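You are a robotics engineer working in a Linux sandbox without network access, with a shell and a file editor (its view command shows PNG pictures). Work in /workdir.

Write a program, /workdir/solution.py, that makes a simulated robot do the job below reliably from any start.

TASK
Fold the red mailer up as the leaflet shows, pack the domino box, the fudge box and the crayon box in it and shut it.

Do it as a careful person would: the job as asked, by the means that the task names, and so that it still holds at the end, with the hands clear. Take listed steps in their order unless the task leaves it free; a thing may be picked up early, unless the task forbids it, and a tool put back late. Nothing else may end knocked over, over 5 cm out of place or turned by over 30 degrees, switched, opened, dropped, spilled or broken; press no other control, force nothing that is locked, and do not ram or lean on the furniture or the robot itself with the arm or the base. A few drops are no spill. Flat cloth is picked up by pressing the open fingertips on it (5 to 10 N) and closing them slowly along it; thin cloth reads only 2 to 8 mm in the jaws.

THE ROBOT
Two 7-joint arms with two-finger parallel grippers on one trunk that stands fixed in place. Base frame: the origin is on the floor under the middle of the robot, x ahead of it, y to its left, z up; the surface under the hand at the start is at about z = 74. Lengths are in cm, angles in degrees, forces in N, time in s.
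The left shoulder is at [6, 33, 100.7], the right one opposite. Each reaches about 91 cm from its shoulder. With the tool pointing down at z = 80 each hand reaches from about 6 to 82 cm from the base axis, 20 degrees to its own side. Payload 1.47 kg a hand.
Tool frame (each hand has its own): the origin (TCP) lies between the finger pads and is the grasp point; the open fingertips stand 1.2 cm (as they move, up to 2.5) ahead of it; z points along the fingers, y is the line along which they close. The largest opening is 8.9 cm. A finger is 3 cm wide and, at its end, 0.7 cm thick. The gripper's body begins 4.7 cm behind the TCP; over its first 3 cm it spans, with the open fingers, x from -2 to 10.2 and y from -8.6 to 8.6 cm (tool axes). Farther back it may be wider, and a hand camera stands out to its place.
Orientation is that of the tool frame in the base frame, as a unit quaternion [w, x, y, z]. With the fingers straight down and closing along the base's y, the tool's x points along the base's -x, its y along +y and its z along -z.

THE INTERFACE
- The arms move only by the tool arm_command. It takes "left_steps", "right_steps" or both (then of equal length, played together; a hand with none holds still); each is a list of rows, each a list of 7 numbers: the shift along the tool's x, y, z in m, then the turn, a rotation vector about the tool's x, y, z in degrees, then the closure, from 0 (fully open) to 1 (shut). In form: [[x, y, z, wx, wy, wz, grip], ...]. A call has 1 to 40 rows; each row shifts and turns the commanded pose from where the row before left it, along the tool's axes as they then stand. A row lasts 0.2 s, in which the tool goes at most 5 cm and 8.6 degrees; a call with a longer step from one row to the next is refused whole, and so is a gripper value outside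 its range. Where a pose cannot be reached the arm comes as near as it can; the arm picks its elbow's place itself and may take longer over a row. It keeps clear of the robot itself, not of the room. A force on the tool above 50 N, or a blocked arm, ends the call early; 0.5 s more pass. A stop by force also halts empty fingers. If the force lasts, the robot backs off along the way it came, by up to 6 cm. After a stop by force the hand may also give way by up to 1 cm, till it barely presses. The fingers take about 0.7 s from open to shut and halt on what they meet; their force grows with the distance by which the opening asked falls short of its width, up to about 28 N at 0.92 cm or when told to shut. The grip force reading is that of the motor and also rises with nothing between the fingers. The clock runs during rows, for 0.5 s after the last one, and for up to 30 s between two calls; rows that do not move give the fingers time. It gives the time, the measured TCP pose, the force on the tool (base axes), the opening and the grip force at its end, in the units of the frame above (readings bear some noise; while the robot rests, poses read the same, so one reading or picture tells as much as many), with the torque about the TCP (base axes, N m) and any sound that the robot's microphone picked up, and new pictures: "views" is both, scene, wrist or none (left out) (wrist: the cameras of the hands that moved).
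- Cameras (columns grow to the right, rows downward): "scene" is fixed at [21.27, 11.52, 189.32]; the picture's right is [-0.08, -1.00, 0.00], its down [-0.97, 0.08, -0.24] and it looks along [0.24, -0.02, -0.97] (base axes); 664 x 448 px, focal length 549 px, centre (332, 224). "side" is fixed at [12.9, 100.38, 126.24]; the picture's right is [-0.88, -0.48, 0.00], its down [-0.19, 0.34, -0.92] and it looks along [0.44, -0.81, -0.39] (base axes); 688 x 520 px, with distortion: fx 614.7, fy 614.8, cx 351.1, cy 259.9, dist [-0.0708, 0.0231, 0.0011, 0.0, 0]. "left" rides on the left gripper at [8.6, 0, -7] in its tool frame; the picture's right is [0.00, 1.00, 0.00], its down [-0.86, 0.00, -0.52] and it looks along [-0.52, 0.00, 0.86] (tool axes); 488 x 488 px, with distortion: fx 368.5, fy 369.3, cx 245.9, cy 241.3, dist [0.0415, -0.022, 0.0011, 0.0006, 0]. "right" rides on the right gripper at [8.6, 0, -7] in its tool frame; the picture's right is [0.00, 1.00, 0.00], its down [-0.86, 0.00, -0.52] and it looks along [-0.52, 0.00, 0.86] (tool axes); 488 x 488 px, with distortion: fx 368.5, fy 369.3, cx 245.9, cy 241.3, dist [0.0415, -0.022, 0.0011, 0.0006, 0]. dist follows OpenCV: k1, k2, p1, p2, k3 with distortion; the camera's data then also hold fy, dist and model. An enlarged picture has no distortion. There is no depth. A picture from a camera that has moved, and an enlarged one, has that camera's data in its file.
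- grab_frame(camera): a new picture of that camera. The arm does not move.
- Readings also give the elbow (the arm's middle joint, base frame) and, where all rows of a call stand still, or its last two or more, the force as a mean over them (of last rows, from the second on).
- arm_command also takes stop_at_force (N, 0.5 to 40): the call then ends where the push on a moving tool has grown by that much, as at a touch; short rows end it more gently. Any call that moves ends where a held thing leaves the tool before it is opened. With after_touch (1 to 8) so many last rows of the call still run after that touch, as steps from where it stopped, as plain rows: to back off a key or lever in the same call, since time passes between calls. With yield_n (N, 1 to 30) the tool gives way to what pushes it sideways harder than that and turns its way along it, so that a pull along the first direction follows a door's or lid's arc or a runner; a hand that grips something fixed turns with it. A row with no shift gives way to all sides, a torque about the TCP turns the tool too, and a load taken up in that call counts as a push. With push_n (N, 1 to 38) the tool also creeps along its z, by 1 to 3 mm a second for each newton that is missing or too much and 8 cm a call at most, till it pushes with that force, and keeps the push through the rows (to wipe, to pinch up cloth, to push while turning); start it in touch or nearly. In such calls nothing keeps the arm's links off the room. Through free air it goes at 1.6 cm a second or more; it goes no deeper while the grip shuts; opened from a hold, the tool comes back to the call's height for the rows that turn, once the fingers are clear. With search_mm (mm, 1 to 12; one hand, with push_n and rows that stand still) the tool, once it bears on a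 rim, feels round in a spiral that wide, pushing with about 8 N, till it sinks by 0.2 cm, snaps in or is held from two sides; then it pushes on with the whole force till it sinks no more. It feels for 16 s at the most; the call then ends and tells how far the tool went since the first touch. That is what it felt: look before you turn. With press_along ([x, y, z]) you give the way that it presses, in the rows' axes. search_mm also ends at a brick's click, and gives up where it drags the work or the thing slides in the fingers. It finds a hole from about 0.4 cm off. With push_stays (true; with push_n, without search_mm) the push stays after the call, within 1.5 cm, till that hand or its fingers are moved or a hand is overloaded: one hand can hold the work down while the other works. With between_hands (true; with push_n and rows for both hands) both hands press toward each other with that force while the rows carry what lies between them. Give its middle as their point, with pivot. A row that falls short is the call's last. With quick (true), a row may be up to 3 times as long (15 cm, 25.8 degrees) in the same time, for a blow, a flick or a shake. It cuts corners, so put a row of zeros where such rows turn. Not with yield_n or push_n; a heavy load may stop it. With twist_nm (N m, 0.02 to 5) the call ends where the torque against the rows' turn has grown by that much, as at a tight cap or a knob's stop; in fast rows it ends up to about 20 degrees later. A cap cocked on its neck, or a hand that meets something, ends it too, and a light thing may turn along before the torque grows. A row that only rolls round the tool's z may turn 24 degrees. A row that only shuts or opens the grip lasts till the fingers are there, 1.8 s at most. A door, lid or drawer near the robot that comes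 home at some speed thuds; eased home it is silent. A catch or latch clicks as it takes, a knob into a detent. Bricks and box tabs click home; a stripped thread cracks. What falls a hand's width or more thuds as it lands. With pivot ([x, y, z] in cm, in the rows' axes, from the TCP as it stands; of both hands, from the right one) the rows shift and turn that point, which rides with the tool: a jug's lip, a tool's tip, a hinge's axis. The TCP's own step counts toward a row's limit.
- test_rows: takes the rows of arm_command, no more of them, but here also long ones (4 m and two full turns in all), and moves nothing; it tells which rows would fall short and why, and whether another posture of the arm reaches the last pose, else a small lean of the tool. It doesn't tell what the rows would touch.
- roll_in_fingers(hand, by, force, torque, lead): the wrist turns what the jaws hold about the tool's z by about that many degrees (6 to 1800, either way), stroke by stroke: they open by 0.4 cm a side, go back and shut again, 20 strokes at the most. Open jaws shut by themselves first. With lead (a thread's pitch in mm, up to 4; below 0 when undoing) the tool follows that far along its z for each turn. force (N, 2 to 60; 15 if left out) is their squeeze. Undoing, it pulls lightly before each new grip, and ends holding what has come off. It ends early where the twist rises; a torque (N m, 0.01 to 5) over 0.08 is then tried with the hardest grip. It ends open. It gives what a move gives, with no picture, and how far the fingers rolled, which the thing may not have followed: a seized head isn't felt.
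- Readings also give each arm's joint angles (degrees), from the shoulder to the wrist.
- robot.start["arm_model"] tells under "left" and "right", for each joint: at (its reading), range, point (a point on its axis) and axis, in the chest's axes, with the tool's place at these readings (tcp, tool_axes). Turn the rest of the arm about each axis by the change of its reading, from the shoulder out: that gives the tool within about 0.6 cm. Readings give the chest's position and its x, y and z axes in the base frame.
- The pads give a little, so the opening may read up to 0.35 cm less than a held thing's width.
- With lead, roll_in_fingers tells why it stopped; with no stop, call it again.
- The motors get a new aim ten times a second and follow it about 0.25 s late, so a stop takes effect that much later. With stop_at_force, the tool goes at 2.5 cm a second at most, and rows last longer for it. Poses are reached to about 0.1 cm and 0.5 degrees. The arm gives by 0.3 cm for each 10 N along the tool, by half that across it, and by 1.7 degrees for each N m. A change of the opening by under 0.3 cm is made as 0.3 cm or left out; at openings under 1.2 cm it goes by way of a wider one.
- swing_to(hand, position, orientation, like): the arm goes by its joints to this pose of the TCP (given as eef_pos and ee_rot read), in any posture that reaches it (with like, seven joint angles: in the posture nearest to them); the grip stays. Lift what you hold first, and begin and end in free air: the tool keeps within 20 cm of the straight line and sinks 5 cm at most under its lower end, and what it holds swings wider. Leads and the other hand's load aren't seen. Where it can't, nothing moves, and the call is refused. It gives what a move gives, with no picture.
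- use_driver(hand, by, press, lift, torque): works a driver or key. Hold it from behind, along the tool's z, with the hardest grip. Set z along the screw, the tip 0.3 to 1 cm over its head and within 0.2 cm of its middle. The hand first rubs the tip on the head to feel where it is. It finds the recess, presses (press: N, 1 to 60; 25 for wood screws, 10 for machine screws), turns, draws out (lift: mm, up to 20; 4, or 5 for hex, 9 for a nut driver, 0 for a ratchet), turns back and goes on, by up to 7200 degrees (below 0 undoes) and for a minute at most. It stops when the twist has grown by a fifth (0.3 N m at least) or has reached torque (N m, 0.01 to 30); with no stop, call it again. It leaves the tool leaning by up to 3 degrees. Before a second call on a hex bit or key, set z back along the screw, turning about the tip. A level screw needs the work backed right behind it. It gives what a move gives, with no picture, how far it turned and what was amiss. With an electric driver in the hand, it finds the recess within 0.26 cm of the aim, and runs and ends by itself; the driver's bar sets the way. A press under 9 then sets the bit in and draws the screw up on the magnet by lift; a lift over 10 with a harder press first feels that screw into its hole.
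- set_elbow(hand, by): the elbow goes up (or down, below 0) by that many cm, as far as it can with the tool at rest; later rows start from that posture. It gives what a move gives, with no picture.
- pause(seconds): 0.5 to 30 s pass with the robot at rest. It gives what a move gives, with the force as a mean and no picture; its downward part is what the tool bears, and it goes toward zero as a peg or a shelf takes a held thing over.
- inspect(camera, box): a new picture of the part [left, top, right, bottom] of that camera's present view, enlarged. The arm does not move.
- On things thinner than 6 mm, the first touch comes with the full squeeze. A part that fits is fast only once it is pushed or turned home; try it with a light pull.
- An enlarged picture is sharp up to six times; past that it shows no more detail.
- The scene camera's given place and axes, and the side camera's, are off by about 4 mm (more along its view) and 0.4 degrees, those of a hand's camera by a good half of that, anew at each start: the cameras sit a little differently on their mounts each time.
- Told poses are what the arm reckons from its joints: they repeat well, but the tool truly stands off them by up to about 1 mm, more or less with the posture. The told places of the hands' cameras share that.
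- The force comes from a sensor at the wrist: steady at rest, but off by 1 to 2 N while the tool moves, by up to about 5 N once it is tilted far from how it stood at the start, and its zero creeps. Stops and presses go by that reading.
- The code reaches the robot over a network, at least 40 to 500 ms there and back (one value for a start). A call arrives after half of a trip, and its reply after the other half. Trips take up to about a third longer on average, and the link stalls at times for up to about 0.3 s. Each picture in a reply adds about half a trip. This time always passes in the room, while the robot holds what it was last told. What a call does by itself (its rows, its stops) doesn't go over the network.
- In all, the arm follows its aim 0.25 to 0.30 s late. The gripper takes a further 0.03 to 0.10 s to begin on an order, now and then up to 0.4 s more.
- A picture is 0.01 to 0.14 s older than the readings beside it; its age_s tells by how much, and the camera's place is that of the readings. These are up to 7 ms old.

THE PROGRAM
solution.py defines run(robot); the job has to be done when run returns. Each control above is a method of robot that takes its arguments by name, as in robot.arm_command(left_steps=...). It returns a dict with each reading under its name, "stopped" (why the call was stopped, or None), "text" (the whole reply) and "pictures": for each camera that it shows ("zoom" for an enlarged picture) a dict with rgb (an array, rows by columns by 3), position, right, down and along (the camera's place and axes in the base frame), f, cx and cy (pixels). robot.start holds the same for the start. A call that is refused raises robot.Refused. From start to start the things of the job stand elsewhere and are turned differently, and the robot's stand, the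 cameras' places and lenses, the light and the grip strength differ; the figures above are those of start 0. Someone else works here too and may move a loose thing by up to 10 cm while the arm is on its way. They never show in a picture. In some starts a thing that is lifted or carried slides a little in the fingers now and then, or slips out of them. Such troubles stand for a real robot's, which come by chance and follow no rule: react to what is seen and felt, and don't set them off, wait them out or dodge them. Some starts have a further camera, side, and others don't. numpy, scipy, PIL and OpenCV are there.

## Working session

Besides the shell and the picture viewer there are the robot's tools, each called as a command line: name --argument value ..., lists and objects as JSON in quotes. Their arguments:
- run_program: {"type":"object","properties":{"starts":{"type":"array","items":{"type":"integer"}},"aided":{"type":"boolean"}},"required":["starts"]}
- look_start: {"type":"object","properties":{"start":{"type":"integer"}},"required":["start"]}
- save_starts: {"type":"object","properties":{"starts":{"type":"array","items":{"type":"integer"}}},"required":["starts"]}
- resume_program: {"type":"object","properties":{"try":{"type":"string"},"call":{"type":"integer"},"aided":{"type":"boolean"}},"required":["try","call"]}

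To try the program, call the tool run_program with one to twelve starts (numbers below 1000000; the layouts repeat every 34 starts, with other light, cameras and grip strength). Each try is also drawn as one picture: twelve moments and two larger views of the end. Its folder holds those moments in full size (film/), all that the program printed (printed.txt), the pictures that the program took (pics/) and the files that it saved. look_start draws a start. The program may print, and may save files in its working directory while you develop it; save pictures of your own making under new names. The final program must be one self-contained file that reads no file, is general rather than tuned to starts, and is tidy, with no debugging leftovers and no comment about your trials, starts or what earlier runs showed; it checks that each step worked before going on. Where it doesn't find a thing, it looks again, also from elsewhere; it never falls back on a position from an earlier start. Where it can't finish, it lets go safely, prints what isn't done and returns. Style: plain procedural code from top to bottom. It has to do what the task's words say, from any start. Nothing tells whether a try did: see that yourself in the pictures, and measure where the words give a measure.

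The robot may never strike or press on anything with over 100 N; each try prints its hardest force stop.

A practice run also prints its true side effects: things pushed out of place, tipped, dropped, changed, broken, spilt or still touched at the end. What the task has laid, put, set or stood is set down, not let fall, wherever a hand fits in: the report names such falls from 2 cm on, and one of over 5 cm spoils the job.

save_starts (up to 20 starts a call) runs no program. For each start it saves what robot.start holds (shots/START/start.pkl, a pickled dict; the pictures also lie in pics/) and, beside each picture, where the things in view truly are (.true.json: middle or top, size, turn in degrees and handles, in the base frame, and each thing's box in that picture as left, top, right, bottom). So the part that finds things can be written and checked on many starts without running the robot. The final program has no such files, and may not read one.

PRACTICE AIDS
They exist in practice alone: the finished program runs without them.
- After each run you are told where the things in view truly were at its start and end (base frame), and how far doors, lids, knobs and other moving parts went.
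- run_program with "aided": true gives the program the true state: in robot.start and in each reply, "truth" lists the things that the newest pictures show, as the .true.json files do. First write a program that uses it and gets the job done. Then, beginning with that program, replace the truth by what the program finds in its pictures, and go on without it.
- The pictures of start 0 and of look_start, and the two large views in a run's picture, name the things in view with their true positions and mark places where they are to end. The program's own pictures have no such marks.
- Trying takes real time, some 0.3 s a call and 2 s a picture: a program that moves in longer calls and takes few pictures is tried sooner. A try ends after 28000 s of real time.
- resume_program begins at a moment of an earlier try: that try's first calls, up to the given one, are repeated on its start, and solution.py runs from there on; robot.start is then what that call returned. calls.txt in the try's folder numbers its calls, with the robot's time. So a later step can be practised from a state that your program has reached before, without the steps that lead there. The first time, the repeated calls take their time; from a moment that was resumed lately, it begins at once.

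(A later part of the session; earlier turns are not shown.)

```bash
cd /workdir && cat dev/lib1.py && cat dev/steps.py && cat dev/e4.py && cat dev/b.sh && ls runs
```

```text
import numpy as np, cv2, pickle
from scipy.spatial.transform import Rotation as Rot
np.set_printoptions(precision=1,suppress=True,linewidth=200)
S={}
NAME={-1:'left',1:'right'}
def cs(a): return np.cos(np.radians(a))
def sn(a): return np.sin(np.radians(a))
def rot(axis,deg): return Rot.from_euler(axis,deg,degrees=True).as_matrix()
R0=np.array([[0,1,0],[1,0,0],[0,0,-1.]])
def tip_len(gap): return 5.5*sn(98.55-48.7*gap/8.88)-2.99
def mir(s,q): return np.array(q,float)*[s,1,1,s,1,s,1]
def ori(q): return rot('XYZ',[-q[4],q[3],q[5]])@R0
def W(p): return S['o']+S['M']@np.array(p,float)
def L(p): return (np.array(p,float)-S['o'])@S['M']
def tcp(q):
    R=S['M']@ori(q); return W(q[:3])-R[:,2]*tip_len(q[6]),R
def to_q(h,p,R,gap):
    a=Rot.from_matrix(S['M'].T@R@R0.T).as_euler('XYZ',degrees=True)
    near=S['roll'][h]-S['yaw']
    return np.r_[L(p+R[:,2]*tip_len(gap)),a[1],-a[0],near+(a[2]-near+180)%360-180,gap]
def measured(h):
    r=S['r'];q=r[NAME[h]+'_ee_rot']
    return np.array(r[NAME[h]+'_eef_pos'],float),Rot.from_quat([*q[1:],q[0]]).as_matrix()
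def cur(h): return mir(h,to_q(h,*S['cmd'][h],S['gap'][h]))
def now(h): return mir(h,to_q(h,*measured(h),S['r'][NAME[h]+'_finger_gap']))
def force(h): return (np.array(S['r'][NAME[h]+'_wrist_force'])@S['M'])*[h,1,1]
def set_frame(x,y,yaw):
    S['o']=np.array([x,y,74.0]);S['yaw']=yaw;S['M']=rot('z',yaw)
def init(robot):
    S.update(robot=robot,r=robot.start,n=0,roll={1:90,-1:-270}); set_frame(0,0,-90)
    S['cmd']={h:measured(h) for h in NAME}; S['gap']={h:8.88 for h in NAME}
def call(name,**kw):
    r=getattr(S['robot'],name)(**kw); S['n']+=1
    if 'left_eef_pos' in r: S['r']=r
    elif 'truth' in r: S['r']['truth']=r['truth']
    return r
def go(paths,v=3.0,w=8.0,**kw):
    """paths: {hand: pose or list of poses}, each in the hand's own-side coordinates"""
    paths={h:np.atleast_2d(np.array(p,float)) for h,p in paths.items()}
    pts={h:[cur(h)] for h in paths}
    for i in range(max(len(p) for p in paths.values())):
        d={h:p[min(i,len(p)-1)]-pts[h][-1] for h,p in paths.items()}
        n=max(1,*[int(np.ceil(max(np.linalg.norm(e[:3])/v,(np.hypot(e[3],abs(e[4])+abs(e[5])))/w)-1e-6)) for e in d.values()])
        for h in paths: a=pts[h][-1];pts[h]+=[a+d[h]*k/n for k in range(1,n+1)]
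    n=len(pts[h])
    for i0 in range(1,n,40):
        args={}
        for h in paths:
            rows=[]
            for q in pts[h][i0:i0+40]:
                q=mir(h,q);p0,Ra=S['cmd'][h];p,R=tcp(q)
                rows.append(np.r_[(p-p0)@Ra/100,Rot.from_matrix(Ra.T@R).as_rotvec(degrees=True),np.clip(1-q[6]/8.88,0,1)].tolist())
                S['cmd'][h]=(p,R);S['gap'][h]=q[6];S['roll'][h]=q[5]+S['yaw']
            args[NAME[h]+'_steps']=rows
        r=call('arm_command',**args,**kw)
        extra=[l for l in r['text'].split('\n') if not l.startswith(('left','right','t:','chest'))]
        if extra: print('   >>',S['n'],extra)
        if r['stopped']:
            for h in paths: S['cmd'][h]=measured(h)
            break
    return r
def sw(h,q,**kw):
    q=mir(h,q);q[6]=S['gap'][h];p,R=tcp(q);e=Rot.from_matrix(R).as_quat()
    call('swing_to',hand=NAME[h],position=p.tolist(),orientation=[e[3],*e[:3]],**kw)
    S['cmd'][h]=(p,R);S['roll'][h]=q[5]+S['yaw']
AB={'front wall':'F','back wall':'B','lid':'L','tuck flap':'T','right front ear':'rfe','left front ear':'lfe','right back ear':'rbe','left back ear':'lbe','right outer wall':'rO','right wall top':'rT','right inner wall':'rI','left outer wall':'lO','left wall top':'lT','left inner wall':'lI','right lid wing':'rW','left lid wing':'lW'}
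def truth(): return {t['name']:t for t in S['r'].get('truth') or []}
def angles():
    T=truth(); return {a:T['red mailer '+n]['now'] for n,a in AB.items() if 'red mailer '+n in T}
def st(tag='',hands=(-1,1),j=False):
    m=truth().get('red mailer');ms=''
    if m:
        d=L(m['centre'])-[0,0,.1];y=(m['yaw']-S['yaw']+180)%360-180
        if np.abs(d).max()>0.11 or abs(y)>0.7 or m['tilt']: ms='M%s %.0f t%s'%(d,y,m['tilt'])
    A=angles();old=S.setdefault('A',{})
    ch={k:v for k,v in A.items() if abs(v-old.get(k,0))>0.9};old.update(ch)
    print(S['n'],tag,*['|%s %s g%.1f F%s%s'%(NAME[h][0],now(h)[:3],now(h)[6],force(h),np.round(S['r'][NAME[h]+'_joint angles']).astype(int) if j else '') for h in hands],ms,' '.join('%s%.0f'%kv for kv in ch.items()))
def true_frame():
    T=truth();m=T['red mailer'];yaw=m['yaw']
    a,b=T.get('red mailer right outer wall'),T.get('red mailer left outer wall')
    if a and b:
        d=np.array(a['pivot'])-b['pivot'];yaw=np.degrees(np.arctan2(d[1],d[0]))
    set_frame(*m['centre'][:2],(yaw+270)%360-270)
def snap(cam='side',at=(0,0,8),rad=22):
    c=S['robot'].start['pictures'].get(cam) or S.get(cam)
    d=W(at)-c['position'];z=d@c['along']
    u=c['cx']+c['f']*(d@c['right'])/z;v=c['cy']+c['f']*(d@c['down'])/z;w=c['f']/z*rad
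    H,Wd=c['rgb'].shape[:2]
    r=call('inspect',camera=cam,box=[int(max(0,u-w)),int(max(0,v-w*.7)),int(min(Wd,u+w)),int(min(H,v+w*.7))])
    cv2.imwrite('s%03d_%s.png'%(S['n'],cam),r['pictures']['zoom']['rgb'][:,:,::-1])
def ck(name):
    d={k:v for k,v in S.items() if k not in('robot','r')}
    for c in ('scene','side'):
        if c in S['robot'].start['pictures']: d[c]=S['robot'].start['pictures'][c]
        if c in d: d[c]=dict(d[c],rgb=np.zeros(d[c]['rgb'].shape[:2]+(0,)))
    pickle.dump(d,open('ck_%s.pkl'%name,'wb')); print('CK',name,S['n'])
def restore(robot):
    import base64
    init(robot); S.update(pickle.loads(base64.b64decode(CK)))
def with_(q,**kw):
    q=np.array(q,float)
    for k,v in kw.items(): q['x y z lean pitch roll gap'.split().index(k)]=v
    return q
def up(h,d): return cur(h)+[0,0,d,0,0,0,0]
HOME=[25,0,25,0,0,90,0]
def home():
    o=S['o'].copy();yaw=S['yaw'];set_frame(46,0,-90)
    for h in (-1,1): sw(h,HOME,like=[21,-14,-9,123,-2,70,-77])
    set_frame(o[0],o[1],yaw)
def low(q):
    R=ori(q); return 1.45*abs(R[2,0])+(q[6]/2+.55)*abs(R[2,1])
def hold(h,q,depth=.5):
    z=.3+low(q)
    go({h:[with_(q,z=z+3),with_(q,z=z+.6)]}); go({h:with_(q,z=z-depth)},v=.4)
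def on_front(a,r,x=3.5,gap=0,hinge=(-5.15,.15)):
    return [x,hinge[0]-r*cs(a),hinge[1]+r*sn(a),0,a-90,90,gap]
def scoop(a,d=1.6,gap=6):
    p=min(40,90-a)
    E=np.array([-5.15-7.28*cs(a)-.15*sn(a),.15+7.28*sn(a)-.15*cs(a)])
    y,z=E+d*np.array([sn(p),-cs(p)])+gap/2*np.array([cs(p),sn(p)])
    return np.array([3.5,y,z,0,-p,90,gap])
def raise_front():
    q=scoop(0)
    go({1:[q+[0,-2.5,8,0,0,0,0]],-1:[3,-1,8,40,0,0,0]})
    hold(-1,[3,-1,0,40,0,0,0])
    go({1:[q+[0,-2.5,-.4,0,0,0,0],q+[0,0,-.4,0,0,0,0]]},v=1.5);st('under',j=1)
    for a in (5,10,20,30,45,60):
        go({1:[scoop(a)]},v=.6);st(a,[1])
    go({1:[scoop(60,5.2)]},v=1);st('in',[1])
    go({1:[on_front(60,2,gap=3),on_front(60,2)]},v=.7);st('grip')
def prebend_back():
    go({-1:up(-1,2)},v=1)
    hold(-1,[4,7,0,45,10,0,0]);st('hold')
    P=lambda b:on_front(60+b*.7,2,hinge=(5.15-10.3*cs(b),.15+10.3*sn(b)))
    for b in (10,20,35,50,65):
        go({1:[P(b-5),P(b)]},v=1);st(b)
    go({1:[P(b) for b in (60,50,40,30)]},v=1);st(30)
    go({-1:cur(-1)+[0,0,2,0,0,0,0]});go({-1:[22,15,10,45,10,0,0]})
    go({1:[P(b) for b in (20,10,0)]},v=1);st(0)
def overfold_front():
    go({1:[on_front(a,2) for a in range(65,136,5)]});st(135,[1],j=1)
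    go({1:[on_front(a,2) for a in range(130,84,-5)]});st(85,[1])
def release_front():
    go({1:on_front(80,2)});go({1:on_front(80,2,gap=2.5)});go({1:on_front(80,10,gap=2.5)});st('rel',[1])
def behind_lid(b,x=3.5):
    d=3.1*max(0,cs(b))+1.6*sn(b)+.5*max(0,-cs(b))
    return np.array([x,5.15+20*cs(b)+d*sn(b),.15+20*sn(b)-d*cs(b),55,0,0,0])
def raise_back():
    go({1:[5,0,12,35,0,90,0],-1:behind_lid(14,11)+[0,1,8,0,0,0,0]})
    hold(1,[3,2,0,35,0,90,0])
    go({-1:[behind_lid(14,9),behind_lid(14)]},v=2);st('under',j=1)
    for b in (30,50,70,90,105):
        go({-1:[behind_lid(b-10),behind_lid(b)]},v=1.5);st(b)
    go({1:up(1,3)});hold(1,[14.5,3,0,25,0,0,0])
    for b in (120,130,136):
        go({-1:[behind_lid(b)]},v=1.5);st(b)
    snap()
    go({-1:[behind_lid(b) for b in range(130,59,-10)]},v=1.2);st(60)
def run(robot):
    restore(robot)
    release_front();true_frame()
    raise_back();ck('d')
#!/bin/bash
# b.sh exp.py [run ckname]
cd /workdir
cat dev/lib1.py dev/steps.py dev/$1 > solution.py
if [ -n "$2" ]; then echo "CK='$(base64 -w0 runs/$2*/ck_$3.pkl)'" >> solution.py; fi
python3 -m py_compile solution.py
003_start0
004_start30
005_start30
006_start30
007_start30
008_start30
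009_start30
010_start30
011_start30
012_start30
013_start30
014_start30
015_start30
016_start30
017_start30
018_start30
```

View /workdir/start0/pics/000_scene.png

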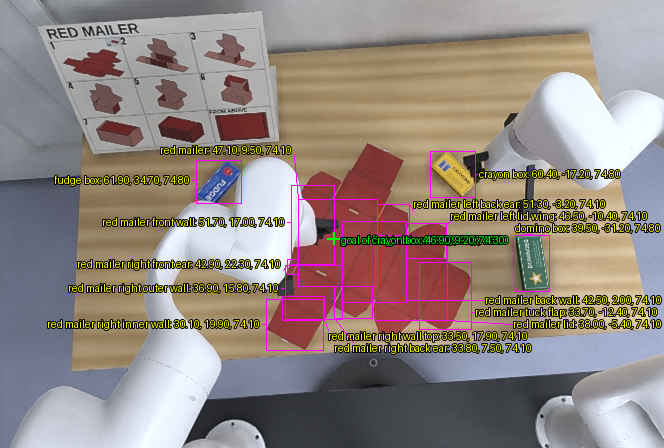

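```bash
cd /workdir && cat runs/017_start30/printed.txt | cut -c1-220 | tail -50; echo; cat runs/018_start30/printed.txt | cut -c1-220; ls runs/017_start30 runs/017_start30/film runs/018_start30; cat runs/017_start30/calls.txt | head -50; ls dev
```

```text
4  |l [14.   7.5  0. ] g0.0 F[-0.   0.1  0.1][ 18  22  -8 125   5  33  20] |r [14.   7.5  0. ] g0.0 F[-0.1 -0.3  0.2][33 44 -5 87  4 48 13]  
5  |l [13.4  6.9  0. ] g0.0 F[ 0.6  0.3 -0.2] |r [13.4  6.9 -0. ] g0.0 F[ 0.5 -0.3  0.4]  
CK a 6
10 under |l [ 3.  -0.9  0.5] g0.0 F[ 2.3 -4.1  9.8][ 13  17   6 139  77  37 -51] |r [ 3.6 -9.1  0.3] g6.0 F[ 0.9 -0.5  1.5][ 60  18   1 138 -88  35  52]  
11 5 |r [ 3.5 -9.1  1.3] g6.1 F[ 1.7 -1.   0.3]  F3
12 10 |r [ 3.6 -9.   1.9] g6.1 F[ 1.9 -1.3 -0.5]  F8
13 20 |r [ 3.5 -8.7  3.2] g6.1 F[ 2.7 -1.2 -1.7] M[0.  0.2 0.1] 0 t0 F18
14 30 |r [ 3.5 -8.2  4.3] g6.1 F[ 1.9 -1.6 -1.5] M[0.  0.2 0.1] 0 t0 F27
15 45 |r [ 3.6 -7.1  5.9] g6.1 F[ 2.8 -2.9 -0.5] M[ 0.   0.3 -0. ] 0 t0 F42
16 60 |r [ 3.5 -5.6  6.6] g6.1 F[ 1.7 -2.4  0.5] M[ 0.   0.3 -0. ] 1 t0 F57
17 in |r [ 3.5 -3.8  3.4] g6.1 F[ 0.6 -3.4  0.8] M[ 0.   0.6 -0. ] 2 t0 F54
18 grip |l [ 3.1 -0.7  0.5] g0.0 F[ 1.  -0.6  7.7] |r [ 3.4 -5.9  2.2] g0.3 F[0.  2.9 3. ] M[ 0.1  0.5 -0. ] 1 t0 F59
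CK b 18
21 hold |l [4.  7.1 0.7] g0.0 F[ 2.1 -4.   7. ] |r [ 3.4 -6.1  2.2] g0.3 F[0.8 0.2 4.6] M[ 0.1  0.3 -0. ] 0 t0 
22 10 |l [4.  7.1 0.7] g0.0 F[ 0.6 -3.5  6.7] |r [ 3.5 -5.8  3.7] g0.3 F[-0.2  1.5  0. ] M[0.2 0.3 0.7] 0 t8 B8
23 20 |l [3.9 7.1 0.8] g0.0 F[ 0.3 -3.   7.1] |r [ 3.5 -5.2  5.5] g0.3 F[-0.4  0.5 -0.6] M[0.2 0.4 1.6] 0 t17 F57 B16
24 35 |l [3.9 7.2 0.8] g0.0 F[-0.3 -1.4  6.6] |r [ 3.5 -3.6  7.9] g0.3 F[-0.1 -1.4 -1. ] M[0.3 1.  2.8] 0 t31 F53 B30 L1
25 50 |l [3.9 7.3 0.8] g0.0 F[-0.3 -0.6  5.9] |r [ 3.5 -1.4 10. ] g0.3 F[-1.7 -1.6 -0.7] M[0.3 1.9 3.8] 0 t46 F49 B46
26 65 |l [3.9 7.3 0.8] g0.0 F[-0.4 -0.2  5.6] |r [ 3.5  1.2 11.5] g0.3 F[ 0.8 -3.4  2.3] M[0.3 3.  4.6] 0 t61 F44 B61
27 30 |l [4.  7.3 0.8] g0.0 F[ 0.1 -0.8  6.2] |r [ 3.5 -4.   7.3] g0.3 F[-1.8  2.5 -0.1] M[0.2 1.  2.5] 0 t28 F53 B27
30 0 |l [22.1 15.  10. ] g0.0 F[ 0.6 -0.7 -0.2] |r [ 3.5 -6.1  2.2] g0.3 F[ 2.8 -0.5  8.3] M[ 0.3  0.3 -0. ] 0 t0 F59 B22
31 135 |r [ 3.5 -3.7  1.9] g0.3 F[-0.2  0.9 10.1][ 19  56  22  73   8  90 -55] M[ 0.4 -0.2 -0. ] 0 t0 F135
32 85 |r [ 3.3 -5.2  2.6] g0.3 F[ 1.1 -1.4 10.6] M[ 0.2  0.2 -0. ] 0 t0 F85
CK c 32

35 rel |r [ 3.5 -6.9 10. ] g2.5 F[ 0.4 -0.2  0.5] M[ 0.1 -0.5  1.9] -1 t20 F64 B20
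   >> 37 ['stops so far: 1, the hardest at 56 N', 'stopped in row 4 (right hand): the force on the tool passed its limit at 56 N (the readings are from after the stop); the commanded pose is now the measured one']
   >> 38 ['stops so far: 1, the hardest at 56 N']
   >> 39 ['stops so far: 1, the hardest at 56 N']
39 under |l [ 3.7 25.3  1.6] g0.0 F[ 1.1 -1.2  0.2][  2  57   4  75  60  64 -35] |r [3.  4.9 3.9] g1.2 F[ 0.6 10.1 37. ][  19   23   16  124   68   23 -117] M[-0.6  4.2 -0. ] 0 t0 F152 B4 L-3 rfe-34 rbe1 lW-1
   >> 40 ['stops so far: 1, the hardest at 56 N']
40 30 |l [ 3.6 24.2  7.1] g0.0 F[ 0.8 -1.  -0.4] |r [2.9 4.7 3.6] g1.1 F[-0.9 11.4 30.2] M[-0.7  3.8 -0. ] 0 t0 F156 B12 L-2 rfe-51 lfe-51
   >> 41 ['stops so far: 1, the hardest at 56 N']
41 50 |l [ 3.6 20.5 13.3] g0.0 F[ 0.9 -1.  -0.2] |r [2.9 4.2 2.9] g1.1 F[-0.8  6.2 22.6] M[-0.7  3.  -0. ] 0 t0 F162 rfe-74 lfe-74
   >> 42 ['stops so far: 1, the hardest at 56 N']
42 70 |l [ 3.5 14.4 18. ] g0.0 F[ 0.8 -0.9  0. ] |r [2.9 4.3 2.9] g1.1 F[-0.9  6.9 22. ] M[-0.7  3.  -0. ] 0 t0 rfe-77 lfe-77
   >> 43 ['stops so far: 1, the hardest at 56 N']
43 90 |l [ 3.5  6.7 20. ] g0.0 F[ 0.9 -1.1 -0.1] |r [2.9 4.3 2.9] g1.1 F[-0.6  6.7 21.8] M[-0.7  3.  -0. ] 0 t0 
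   >> 44 ['stops so far: 1, the hardest at 56 N']
44 105 |l [ 3.6  1.6 19.8] g0.0 F[ 0.9 -0.9 -0.2] |r [2.9 4.3 2.9] g1.1 F[-0.7  6.4 22.2] M[-0.7  3.  -0. ] 0 t0 
   >> 45 ['stops so far: 1, the hardest at 56 N', 'stopped in row 1 (right hand): the held thing left the tool; the commanded pose is now the measured one']
   >> 46 ['stops so far: 1, the hardest at 56 N', 'stopped in row 8 (right hand): the held thing left the tool; the commanded pose is now the measured one']
   >> 47 ['stops so far: 1, the hardest at 56 N']
   >> 48 ['stops so far: 1, the hardest at 56 N']
48 120 |l [ 3.6 -3.5 18.3] g0.0 F[ 0.7 -1.1  0.4] |r [13.4  3.8  2.1] g0.0 F[-11.7   1.   28.5] M[ 7.7  1.6 -0. ] -4 t0 F166 B16 rfe-79 lfe-79
   >> 49 ['stops so far: 1, the hardest at 56 N']
49 130 |l [ 3.6 -6.6 16.4] g0.0 F[ 0.5 -1.2  0.2] |r [13.5  3.8  2.1] g0.0 F[-8.7 -0.9 33.3] M[ 7.8  1.6 -0. ] -4 t0 
   >> 50 ['stops so far: 1, the hardest at 56 N']
50 136 |l [ 3.6 -8.3 15. ] g0.0 F[ 0.9 -0.9 -0.2] |r [13.5  3.8  2.1] g0.0 F[-10.9   0.5  28.8] M[ 7.8  1.6 -0. ] -4 t0 
   >> 52 ['stops so far: 1, the hardest at 56 N']
52 60 |l [ 3.6 17.7 16. ] g0.0 F[ 0.9 -1.  -0.1] |r [13.6  3.7  2.1] g0.0 F[-5.4 -3.6 36.8] M[ 7.8  1.6 -0. ] -4 t0 
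CK d 52
runs/017_start30:
calls.txt
ck_a.pkl
ck_b.pkl
ck_c.pkl
film
film.png
pics
printed.txt
s033_side.png
solution.py

runs/017_start30/film:
00_0s.png
01_9s.png
02_15s.png
03_20s.png
04_25s.png
05_31s.png
06_31s.png
07_38s.png
08_43s.png
09_48s.png
10_54s.png
11_57s.png

runs/018_start30:
calls.txt
ck_d.pkl
film
film.png
pics
printed.txt
s051_side.png
solution.py
1 2.5 s swing_to
2 4.7 s swing_to
3 8.7 s arm_command
4 9.9 s arm_command
5 13.5 s arm_command
6 14.9 s arm_command
7 18.9 s arm_command
8 20.0 s arm_command
9 21.2 s arm_command
10 23.3 s arm_command
11 24.3 s arm_command
12 25.3 s arm_command
13 26.4 s arm_command
14 27.6 s arm_command
15 28.9 s arm_command
16 30.1 s arm_command
17 31.5 s arm_command
18 33.8 s arm_command
19 34.9 s arm_command
20 36.4 s arm_command
21 37.6 s arm_command
22 38.5 s arm_command
23 39.5 s arm_command
24 40.6 s arm_command
25 41.8 s arm_command
26 43.0 s arm_command
27 45.0 s arm_command
28 45.9 s arm_command
29 48.2 s arm_command
30 50.3 s arm_command
31 53.9 s arm_command
32 56.4 s arm_command
33 56.5 s inspect
b.sh
e1.py
e2.py
e3.py
e4.py
geo.py
kin.py
lib0.py
lib1.py
mont.py
outl.py
overview.py
rect.py
steps.py
table.py
```

```bash
cd /workdir && python3 -c "
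import json
d=json.load(open('shots/30/pics/000_scene.true.json')) if __import__('os').path.exists('shots/30/pics/000_scene.true.json') else None
print(json.dumps(d)[:3000])
"; ls shots/30 shots/30/pics; cat dev/e3.py
```

```text
{"time_s": 0.0, "things": [{"name": "red mailer", "centre": [50.0, 9.2, 74.1], "size": [16.6, 10.3, 0.3], "yaw": -76.0, "tilt": 0, "foot_top_z": [74.0, 74.3], "box": [274, 203, 359, 263]}, {"name": "domino box", "centre": [45.7, -30.0, 74.8], "size": [11.5, 5.2, 1.6], "yaw": 128.0, "tilt": 0, "foot_top_z": [74.0, 75.6], "box": [473, 238, 533, 290]}, {"name": "red mailer inside", "top": [50.4, 9.3, 74.3], "size": [12.2, 7.6], "yaw": -76.0}, {"name": "fudge box", "centre": [57.9, 43.7, 74.8], "size": [10.5, 4.4, 1.6], "yaw": -127.0, "tilt": 0, "foot_top_z": [74.0, 75.6]}, {"name": "crayon box", "centre": [69.4, -9.2, 74.8], "size": [9.5, 5.0, 1.6], "yaw": 143.0, "tilt": 0, "foot_top_z": [74.0, 75.6], "box": [384, 130, 429, 173]}, {"name": "red mailer left wall top", "centre": [46.1, 24.7, 74.1], "moves": "turns", "axis": [0.97, 0.24, 0.0], "pivot": [46.2, 24.4, 74.1], "now": 0.0, "shut_open": [90.0, 0.0], "box": [237, 223, 246, 268]}, {"name": "red mailer left inner wall", "centre": [45.2, 28.5, 74.1], "handles": [[44.5, 31.3, 74.1]], "moves": "turns", "axis": [0.97, 0.24, 0.0], "pivot": [46.0, 25.1, 74.1], "now": 0.0, "shut_open": [90.0, 0.0], "box": [204, 224, 243, 273]}, {"name": "red mailer left outer wall", "centre": [47.1, 20.9, 74.1], "moves": "turns", "axis": [0.97, 0.24, 0.0], "pivot": [48.0, 17.3, 74.1], "now": -0.0, "shut_open": [90.0, 0.0], "box": [240, 216, 281, 270]}, {"name": "red mailer left back ear", "centre": [55.9, 21.3, 74.1], "handles": [[55.1, 22.8, 74.1]], "moves": "turns", "axis": [0.97, 0.24, 0.0], "pivot": [56.7, 19.2,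 74.1], "now": 0.0, "shut_open": [90.0, 0.0], "box": [250, 185, 275, 218]}, {"name": "red mailer left front ear", "centre": [39.1, 17.1, 74.1], "handles": [[39.1, 18.8, 74.1]], "moves": "turns", "axis": [0.97, 0.24, 0.0], "pivot": [39.5, 14.8, 74.1], "now": -0.0, "shut_open": [90.0, 0.0], "box": [261, 264, 288, 297]}, {"name": "red mailer right inner wall", "centre": [54.9, -10.0, 74.1], "handles": [[55.6, -12.8, 74.1]], "moves": "turns", "axis": [-0.97, -0.24, 0.0], "pivot": [54.0, -6.6, 74.1], "now": 0.0, "shut_open": [90.0, 0.0], "box": [387, 197, 429, 241]}, {"name": "red mailer right wall top", "centre": [53.9, -6.3, 74.1], "moves": "turns", "axis": [-0.97, -0.24, 0.0], "pivot": [53.9, -5.9, 74.1], "now": 0.0, "shut_open": [90.0, 0.0], "box": [384, 198, 396, 242]}, {"name": "red mailer right front ear", "centre": [44.2, -2.8, 74.1], "handles": [[44.9, -4.4, 74.1]], "moves": "turns", "axis": [-0.97, -0.24, 0.0], "pivot": [43.4, -0.7, 74.1], "now": -0.0, "shut_open": [90.0, 0.0], "box": [358, 247, 385, 282]}, {"name": "red mailer right outer wall", "centre": [53.0, -2.4, 74.1], "moves": "turns", "axis": [-0.97, -0.24, 0.0], "pivot": [52.1, 1.2, 74.1], "now": -0.0, "shut_open": [90.0, 0.0], "box": [350, 197, 394, 249]}, {"name": "red mailer left lid wing", "centre": [64.4, 23.1, 74.1], "handles": [[64.6, 26.1, 74.1]], "moves": "turns", "axis": [0.97, 0.24, 0.0], "pivot": [65.0, 20.4, 74.1], "now": 0.0, "sh
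shots/30:
pics
start.pkl

shots/30/pics:
000_left.json
000_left.png
000_left.true.json
000_right.json
000_right.png
000_right.true.json
000_scene.json
000_scene.png
000_scene.true.json
000_side.json
000_side.png
000_side.true.json
def run(robot):
    restore(robot); 
    RL=ori(25,90,90)
    go(left=([0,3,3],RL,0)); true_frame()
    go(left=([0,4.3,2],RL,0));go(left=([0,4.3,.4],RL,0),v=.4)
    def arc(a,r=5.3,d=.8): return [0,-5.15-r*cs(a)-d*sn(a),.15+r*sn(a)-d*cs(a)]
    R=lambda a: ori(45 if a<90 else 45-(a-90)*.3,-90,0)
    a0=60
    for a in(80,90,100,110,120,130,140,150,160,140,120,100,90,80,70,170,70,178,70):
        go(right=[(arc(b),R(b),1) for b in np.linspace(a0,a,2+abs(a-a0)//10)]);st(a,['right'])
        a0=a
    ck('b')
    snap('side',(2,-6,5),22)
```

```bash
cd /workdir && cat dev/kin.py dev/geo.py dev/mont.py && python3 -c "
import pickle
s=pickle.load(open('shots/30/start.pkl','rb'))
for j in s['arm_model']['right']['joints'] if 'joints' in s['arm_model']['right'] else s['arm_model']['right'].items(): print(j)
"; for r in 012 013 014; do echo $r; cut -c1-150 runs/${r}_start30/printed.txt | head -24; done
```

```text
import pickle,numpy as np
from scipy.spatial.transform import Rotation as Rot
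from scipy.optimize import least_squares
AM=pickle.load(open('/workdir/shots/0/start.pkl','rb'))['arm_model']['right']
def fk(j):
    R=np.eye(3);t=np.zeros(3);P=[]
    for k in range(7):
        p=np.array(AM['point'][k]);a=np.array(AM['axis'][k]);a=a/np.linalg.norm(a)
        P.append(R@p+t+[0,0,100.7])
        Q=Rot.from_rotvec(a*np.radians(j[k]-AM['at'][k])).as_matrix()
        t=t+R@(p-Q@p);R=R@Q
    return R@np.array(AM['tcp'])+t+[0,0,100.7],R@np.array(AM['tool_axes']).T,np.array(P)
def ik(p,R,j0=(30,10,0,110,0,60,0),wt=.01):
    rg=np.array(AM['range']);j0=np.array(j0,float)
    def f(j):
        a,B,_=fk(j);return np.r_[a-p,Rot.from_matrix(B.T@R).as_rotvec()*30,(j-j0)*wt*[1,1,1,1,1,1,.2]]
    s=least_squares(f,j0,bounds=(rg[:,0],rg[:,1]));j0=s.x;wt=1e-4;s=least_squares(f,j0,bounds=(rg[:,0],rg[:,1]))
    return s.x,np.linalg.norm(s.fun[:6])
import json,glob,numpy as np,collections
D=collections.defaultdict(list)
for s in range(34):
    T={}
    for f in glob.glob(f'shots/{s}/pics/*.true.json'):
        for t in json.load(open(f))['things']: T[t['name']]=t
    m=T['red mailer'];c=np.array(m['centre']);a=np.radians(m['yaw'])
    if 'red mailer tuck flap' in T:
        d=np.array(T['red mailer tuck flap']['centre'])-c;a=np.arctan2(d[1],d[0])-np.pi/2
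    R=np.array([[np.cos(a),-np.sin(a),0],[np.sin(a),np.cos(a),0],[0,0,1]])
    for n,t in T.items():
        if 'pivot' in t:
            D[n].append(np.r_[(np.array(t['pivot'])-c)@R,(np.array(t['centre'])-c)@R,(np.array(t.get('handles',[c])[0])-c)@R,t['now']])
        elif 'top' in t: D[n].append((np.array(t['top'])-c)@R)
        elif 'box' not in n and n!='red mailer': print(n)
np.set_printoptions(precision=2,suppress=True,linewidth=200)
for n in sorted(D): print(n,len(D[n]),np.mean(D[n],0))
import sys,cv2,numpy as np
def mont(files,out,cols=2,w=None):
    ims=[cv2.imread(f) for f in files]
    if w: ims=[cv2.resize(i,(w,int(i.shape[0]*w/i.shape[1])),interpolation=cv2.INTER_AREA) for i in ims]
    H=max(i.shape[0] for i in ims);W=max(i.shape[1] for i in ims)
    rows=(len(ims)+cols-1)//cols
    M=np.zeros((rows*H,cols*W,3),np.uint8)
    for k,i in enumerate(ims):
        r,c=divmod(k,cols);M[r*H:r*H+i.shape[0],c*W:c*W+i.shape[1]]=i
        cv2.putText(M,files[k].split('/')[-1][:-4],(c*W+3,r*H+14),0,0.5,(0,0,0),3)
        cv2.putText(M,files[k].split('/')[-1][:-4],(c*W+3,r*H+14),0,0.5,(0,255,255),1)
    cv2.imwrite(out,M)
if __name__=='__main__':
    mont(sys.argv[3:],'tmp/m.png',int(sys.argv[1]),int(sys.argv[2]) or None)
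('at', [24.08, 0.6, 4.09, 102.46, -0.06, 76.95, -151.83])
('range', [[-175.0, 175.0], [-116.0, 118.0], [-175.0, 175.0], [-3.0, 181.0], [-175.0, 175.0], [-95.0, 178.0], [-175.0, 175.0]])
('point', [[6.0, -33.0, 0.0], [6.0, -33.0, 0.0], [6.28, -32.88, 29.3], [10.91, -30.4, 29.24], [41.86, -13.82, 29.05], [41.86, -13.82, 29.05], [48.56, -10.23, 19.35]])
('axis', [[0.0, 0.0, 1.0], [-0.4081, 0.9129, 0.0], [0.0095, 0.0043, 0.9999], [-0.4722, 0.8815, 0.0007], [0.8586, 0.4601, -0.2259], [-0.4724, 0.8814, -0.0003], [0.0001, -0.0004, -1.0]])
('slides', [False, False, False, False, False, False, False])
('tcp', [48.56, -10.23, 4.37])
('tool_axes', [[-1.0, -0.0004, -0.0001], [-0.0004, 1.0, -0.0003], [0.0001, -0.0004, -1.0]])
012
7   | r [ 3.95 -7.83  0.22] F[ 0.7 -5.8  4.2] g8.91  
8 5  | r [ 3.99 -7.71  0.55] F[ 0.2 -3.4 -0.3] g8.87 M[ 0.   0.2 -0. ] 0 t0 F4
9 10  | r [ 3.94 -7.5   0.79] F[-0.4 -0.8 -0.4] g8.87 M[ 0.   0.2 -0. ] 0 t0 F1
10 15  | r [ 3.93 -7.37  1.43] F[-0.2 -0.3 -0.2] g8.87 M[ 0.   0.2 -0. ] 0 t0 F1
11 20  | r [ 3.98 -7.15  1.97] F[-0.3 -0.4 -0.2] g8.87 M[ 0.   0.2 -0. ] 0 t0 F1
12 25  | r [ 4.02 -6.94  2.5 ] F[-0.  -0.5  0.3] g8.87 M[ 0.   0.2 -0. ] 0 t0 F1
13 30  | r [ 3.99 -6.68  3.04] F[ 0.2 -0.6  0. ] g8.87 M[ 0.   0.2 -0. ] 0 t0 F1
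14 35  | r [ 4.04 -6.35  3.53] F[-0.  -0.1  0.4] g8.87 M[ 0.   0.2 -0. ] 0 t0 F1
15 40  | r [ 3.91 -5.97  4.03] F[-0.4 -0.2 -0.2] g8.87 M[ 0.   0.2 -0. ] 0 t0 F1
16 45  | r [ 3.99 -5.61  4.45] F[-0.1 -0.2  0. ] g8.87 M[ 0.   0.2 -0. ] 0 t0 F1
CK b 16
013
3   | l [0.02 2.99 0.29] F[-1.8 -2.1  6.9] g8.91 | r [18.5  -6.12 29.86] F[-0.  -0.1  0. ] g8.87  
4   | l [0.05 3.17 0.31] F[-1.2  2.1  6.1] g8.91 | r [19.23  5.56 29.86] F[ 0.1 -0.2  0.2] g8.87 M[ 0.3  3.1 -0. ] 11 t0 
[51.1, 6.2, 29.7, 141.3, -69.7, 51.8, -134.5]
9   | l [0.04 3.06 0.86] F[-2.9 -4.5 16.5] g8.91 | r [  4.05 -11.5   -1.53] F[ 1.  -0.   1.4] g0.00 M[ 0.4  3.2 -0. ] 12 t0 
CK a 9
10 10  | r [  4.06 -11.49   0.5 ] F[ 1.6 -0.2  1.3] g0.00 M[ 0.4  3.2 -0. ] 12 t0 
11 back  | r [  4.05 -11.46  -0.66] F[ 1.4 -0.3  1.4] g0.00 M[ 0.4  3.2 -0. ] 12 t0 
12 20  | r [  4.09 -11.31   1.52] F[ 1.2 -0.3  1. ] g0.00 M[ 0.4  3.2 -0. ] 12 t0 
13 back  | r [  4.04 -11.42  -0.69] F[ 1.4 -0.2  1.2] g0.00 M[ 0.4  3.2 -0. ] 12 t0 
14 30  | r [  4.05 -10.99   2.58] F[ 1.4 -0.4  1.1] g0.00 M[ 0.4  3.2 -0. ] 12 t0 
15 back  | r [  4.06 -11.45  -0.67] F[ 1.4 -0.1  1. ] g0.00 M[ 0.4  3.2 -0. ] 12 t0 
16 45  | r [  4.08 -10.14   4.05] F[ 1.6 -0.   1.2] g0.00 M[ 0.4  3.2 -0. ] 12 t0 
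17 back  | r [  4.01 -11.46  -0.69] F[1.3 0.1 1.1] g0.00 M[ 0.4  3.2 -0. ] 12 t0 
18 60  | r [ 4.05 -8.9   5.2 ] F[1.3 0.1 1. ] g0.00 M[ 0.4  3.2 -0. ] 12 t0 
19 back  | r [  4.   -11.49  -0.7 ] F[ 1.6 -0.2  1.3] g0.00 M[ 0.4  3.2 -0. ] 12 t0 
20 90  | r [ 4.06 -5.89  6.43] F[1.6 0.3 1.2] g0.00 M[ 0.4  3.2 -0. ] 12 t0 
21 back  | r [  4.05 -11.36   1.54] F[ 1.4 -0.   1.5] g0.00 M[ 0.4  3.2 -0. ] 12 t0 
22 120  | r [ 4.03 -2.65  5.93] F[ 1.1 -0.   0.7] g0.00 M[ 0.4  3.2 -0. ] 12 t0 
23 back  | r [  4.07 -10.51   3.57] F[1.3 0.2 1.3] g0.00 M[ 0.4  3.2 -0. ] 12 t0 
24 150  | r [ 4.08 -0.06  3.89] F[ 0.6 -0.1  0.2] g0.00 M[ 0.4  3.3 -0. ] 12 t0 
25 back  | r [ 4.07 -8.97  5.17] F[0.9 0.1 1.1] g0.00 M[ 0.4  3.3 -0. ] 12 t0 
26 5s  M[ 0.4  3.3 -0. ] 12 t0 
27 25s  M[ 0.4  3.3 -0. ] 12 t0 
CK b 27
014
13 (25, 90, 0)  | l [0.02 3.03 0.88] F[-2.2 -1.7  9. ] g8.91  
14  -3  | l [0.07 0.28 0.89] F[-0.1  3.9  8.2] g8.91 M[ 0.  -1.7 -0. ] 0 t0 
15  0  | l [0.18 2.84 0.89] F[-0.3 -3.7  9.8] g8.91 M[ 0.2  0.4 -0. ] -1 t0 
18 (45, 90, 0)  | l [0.07 3.02 1.29] F[-3.3 -2.7 12. ] g8.87  
19  -3  | l [0.06 0.4  1.32] F[0.1 3.8 8.5] g8.91 M[ 0.1 -1.9 -0. ] 1 t0 
20  0  | l [0.2  2.91 1.3 ] F[-1.  -3.4 11.5] g8.87 M[ 0.2  0.3 -0. ] 0 t0 
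23 (0, 90, 1)  | l [0.06 2.96 0.27] F[-1.4 -2.   6.2] g0.00  
24  -3  | l [0.04 0.21 0.27] F[-0.2  2.7  5.6] g0.00 M[ 0.1 -1.2  0.1] 0 t0 
25  0  | l [0.06 2.88 0.25] F[-0.6 -3.7  8.7] g0.00 M[ 0.2 -0.  -0. ] 0 t0 
28 (30, 180, 1)  | l [0.08 3.05 0.46] F[-1.6 -2.   5.4] g0.00  
29  -3  | l [0.01 0.19 0.46] F[-0.4  1.7  5. ] g0.00 M[ 0.1 -1.5 -0. ] 1 t0 
30  0  | l [0.1  2.84 0.42] F[-0.5 -3.3  7.1] g0.00 M[ 0.4  0.2 -0. ] 0 t0 
33 (0, 90, 0)  | l [0.14 3.06 0.26] F[-3.3 -5.  16.3] g8.91  
34  -3  | l [0.19 0.4  0.14] F[-0.9  2.6  9.2] g9.12 M[ 0.2 -2.5 -0. ] 0 t0 
35  0  | l [ 0.24  2.93 -0.03] F[-1.  -4.1  9.7] g9.12 M[ 0.4  0.  -0. ] 0 t0 
   >> 36 ['stopped in row 1 (left hand): the held thing left the tool; the commanded pose is now the measured one']
38 (10, 90, 0)  | l [0.03 3.05 0.52] F[-1.5 -2.   6.4] g8.87  
39  -3  | l [0.03 0.26 0.54] F[-0.4  2.6  5.5] g8.91 M[ 0.2 -1.8 -0. ] 1 t0 
40  0  | l [0.16 2.86 0.53] F[-0.1 -3.3  8.4] g8.97 M[ 0.3  0.4 -0. ] 1 t0 
```

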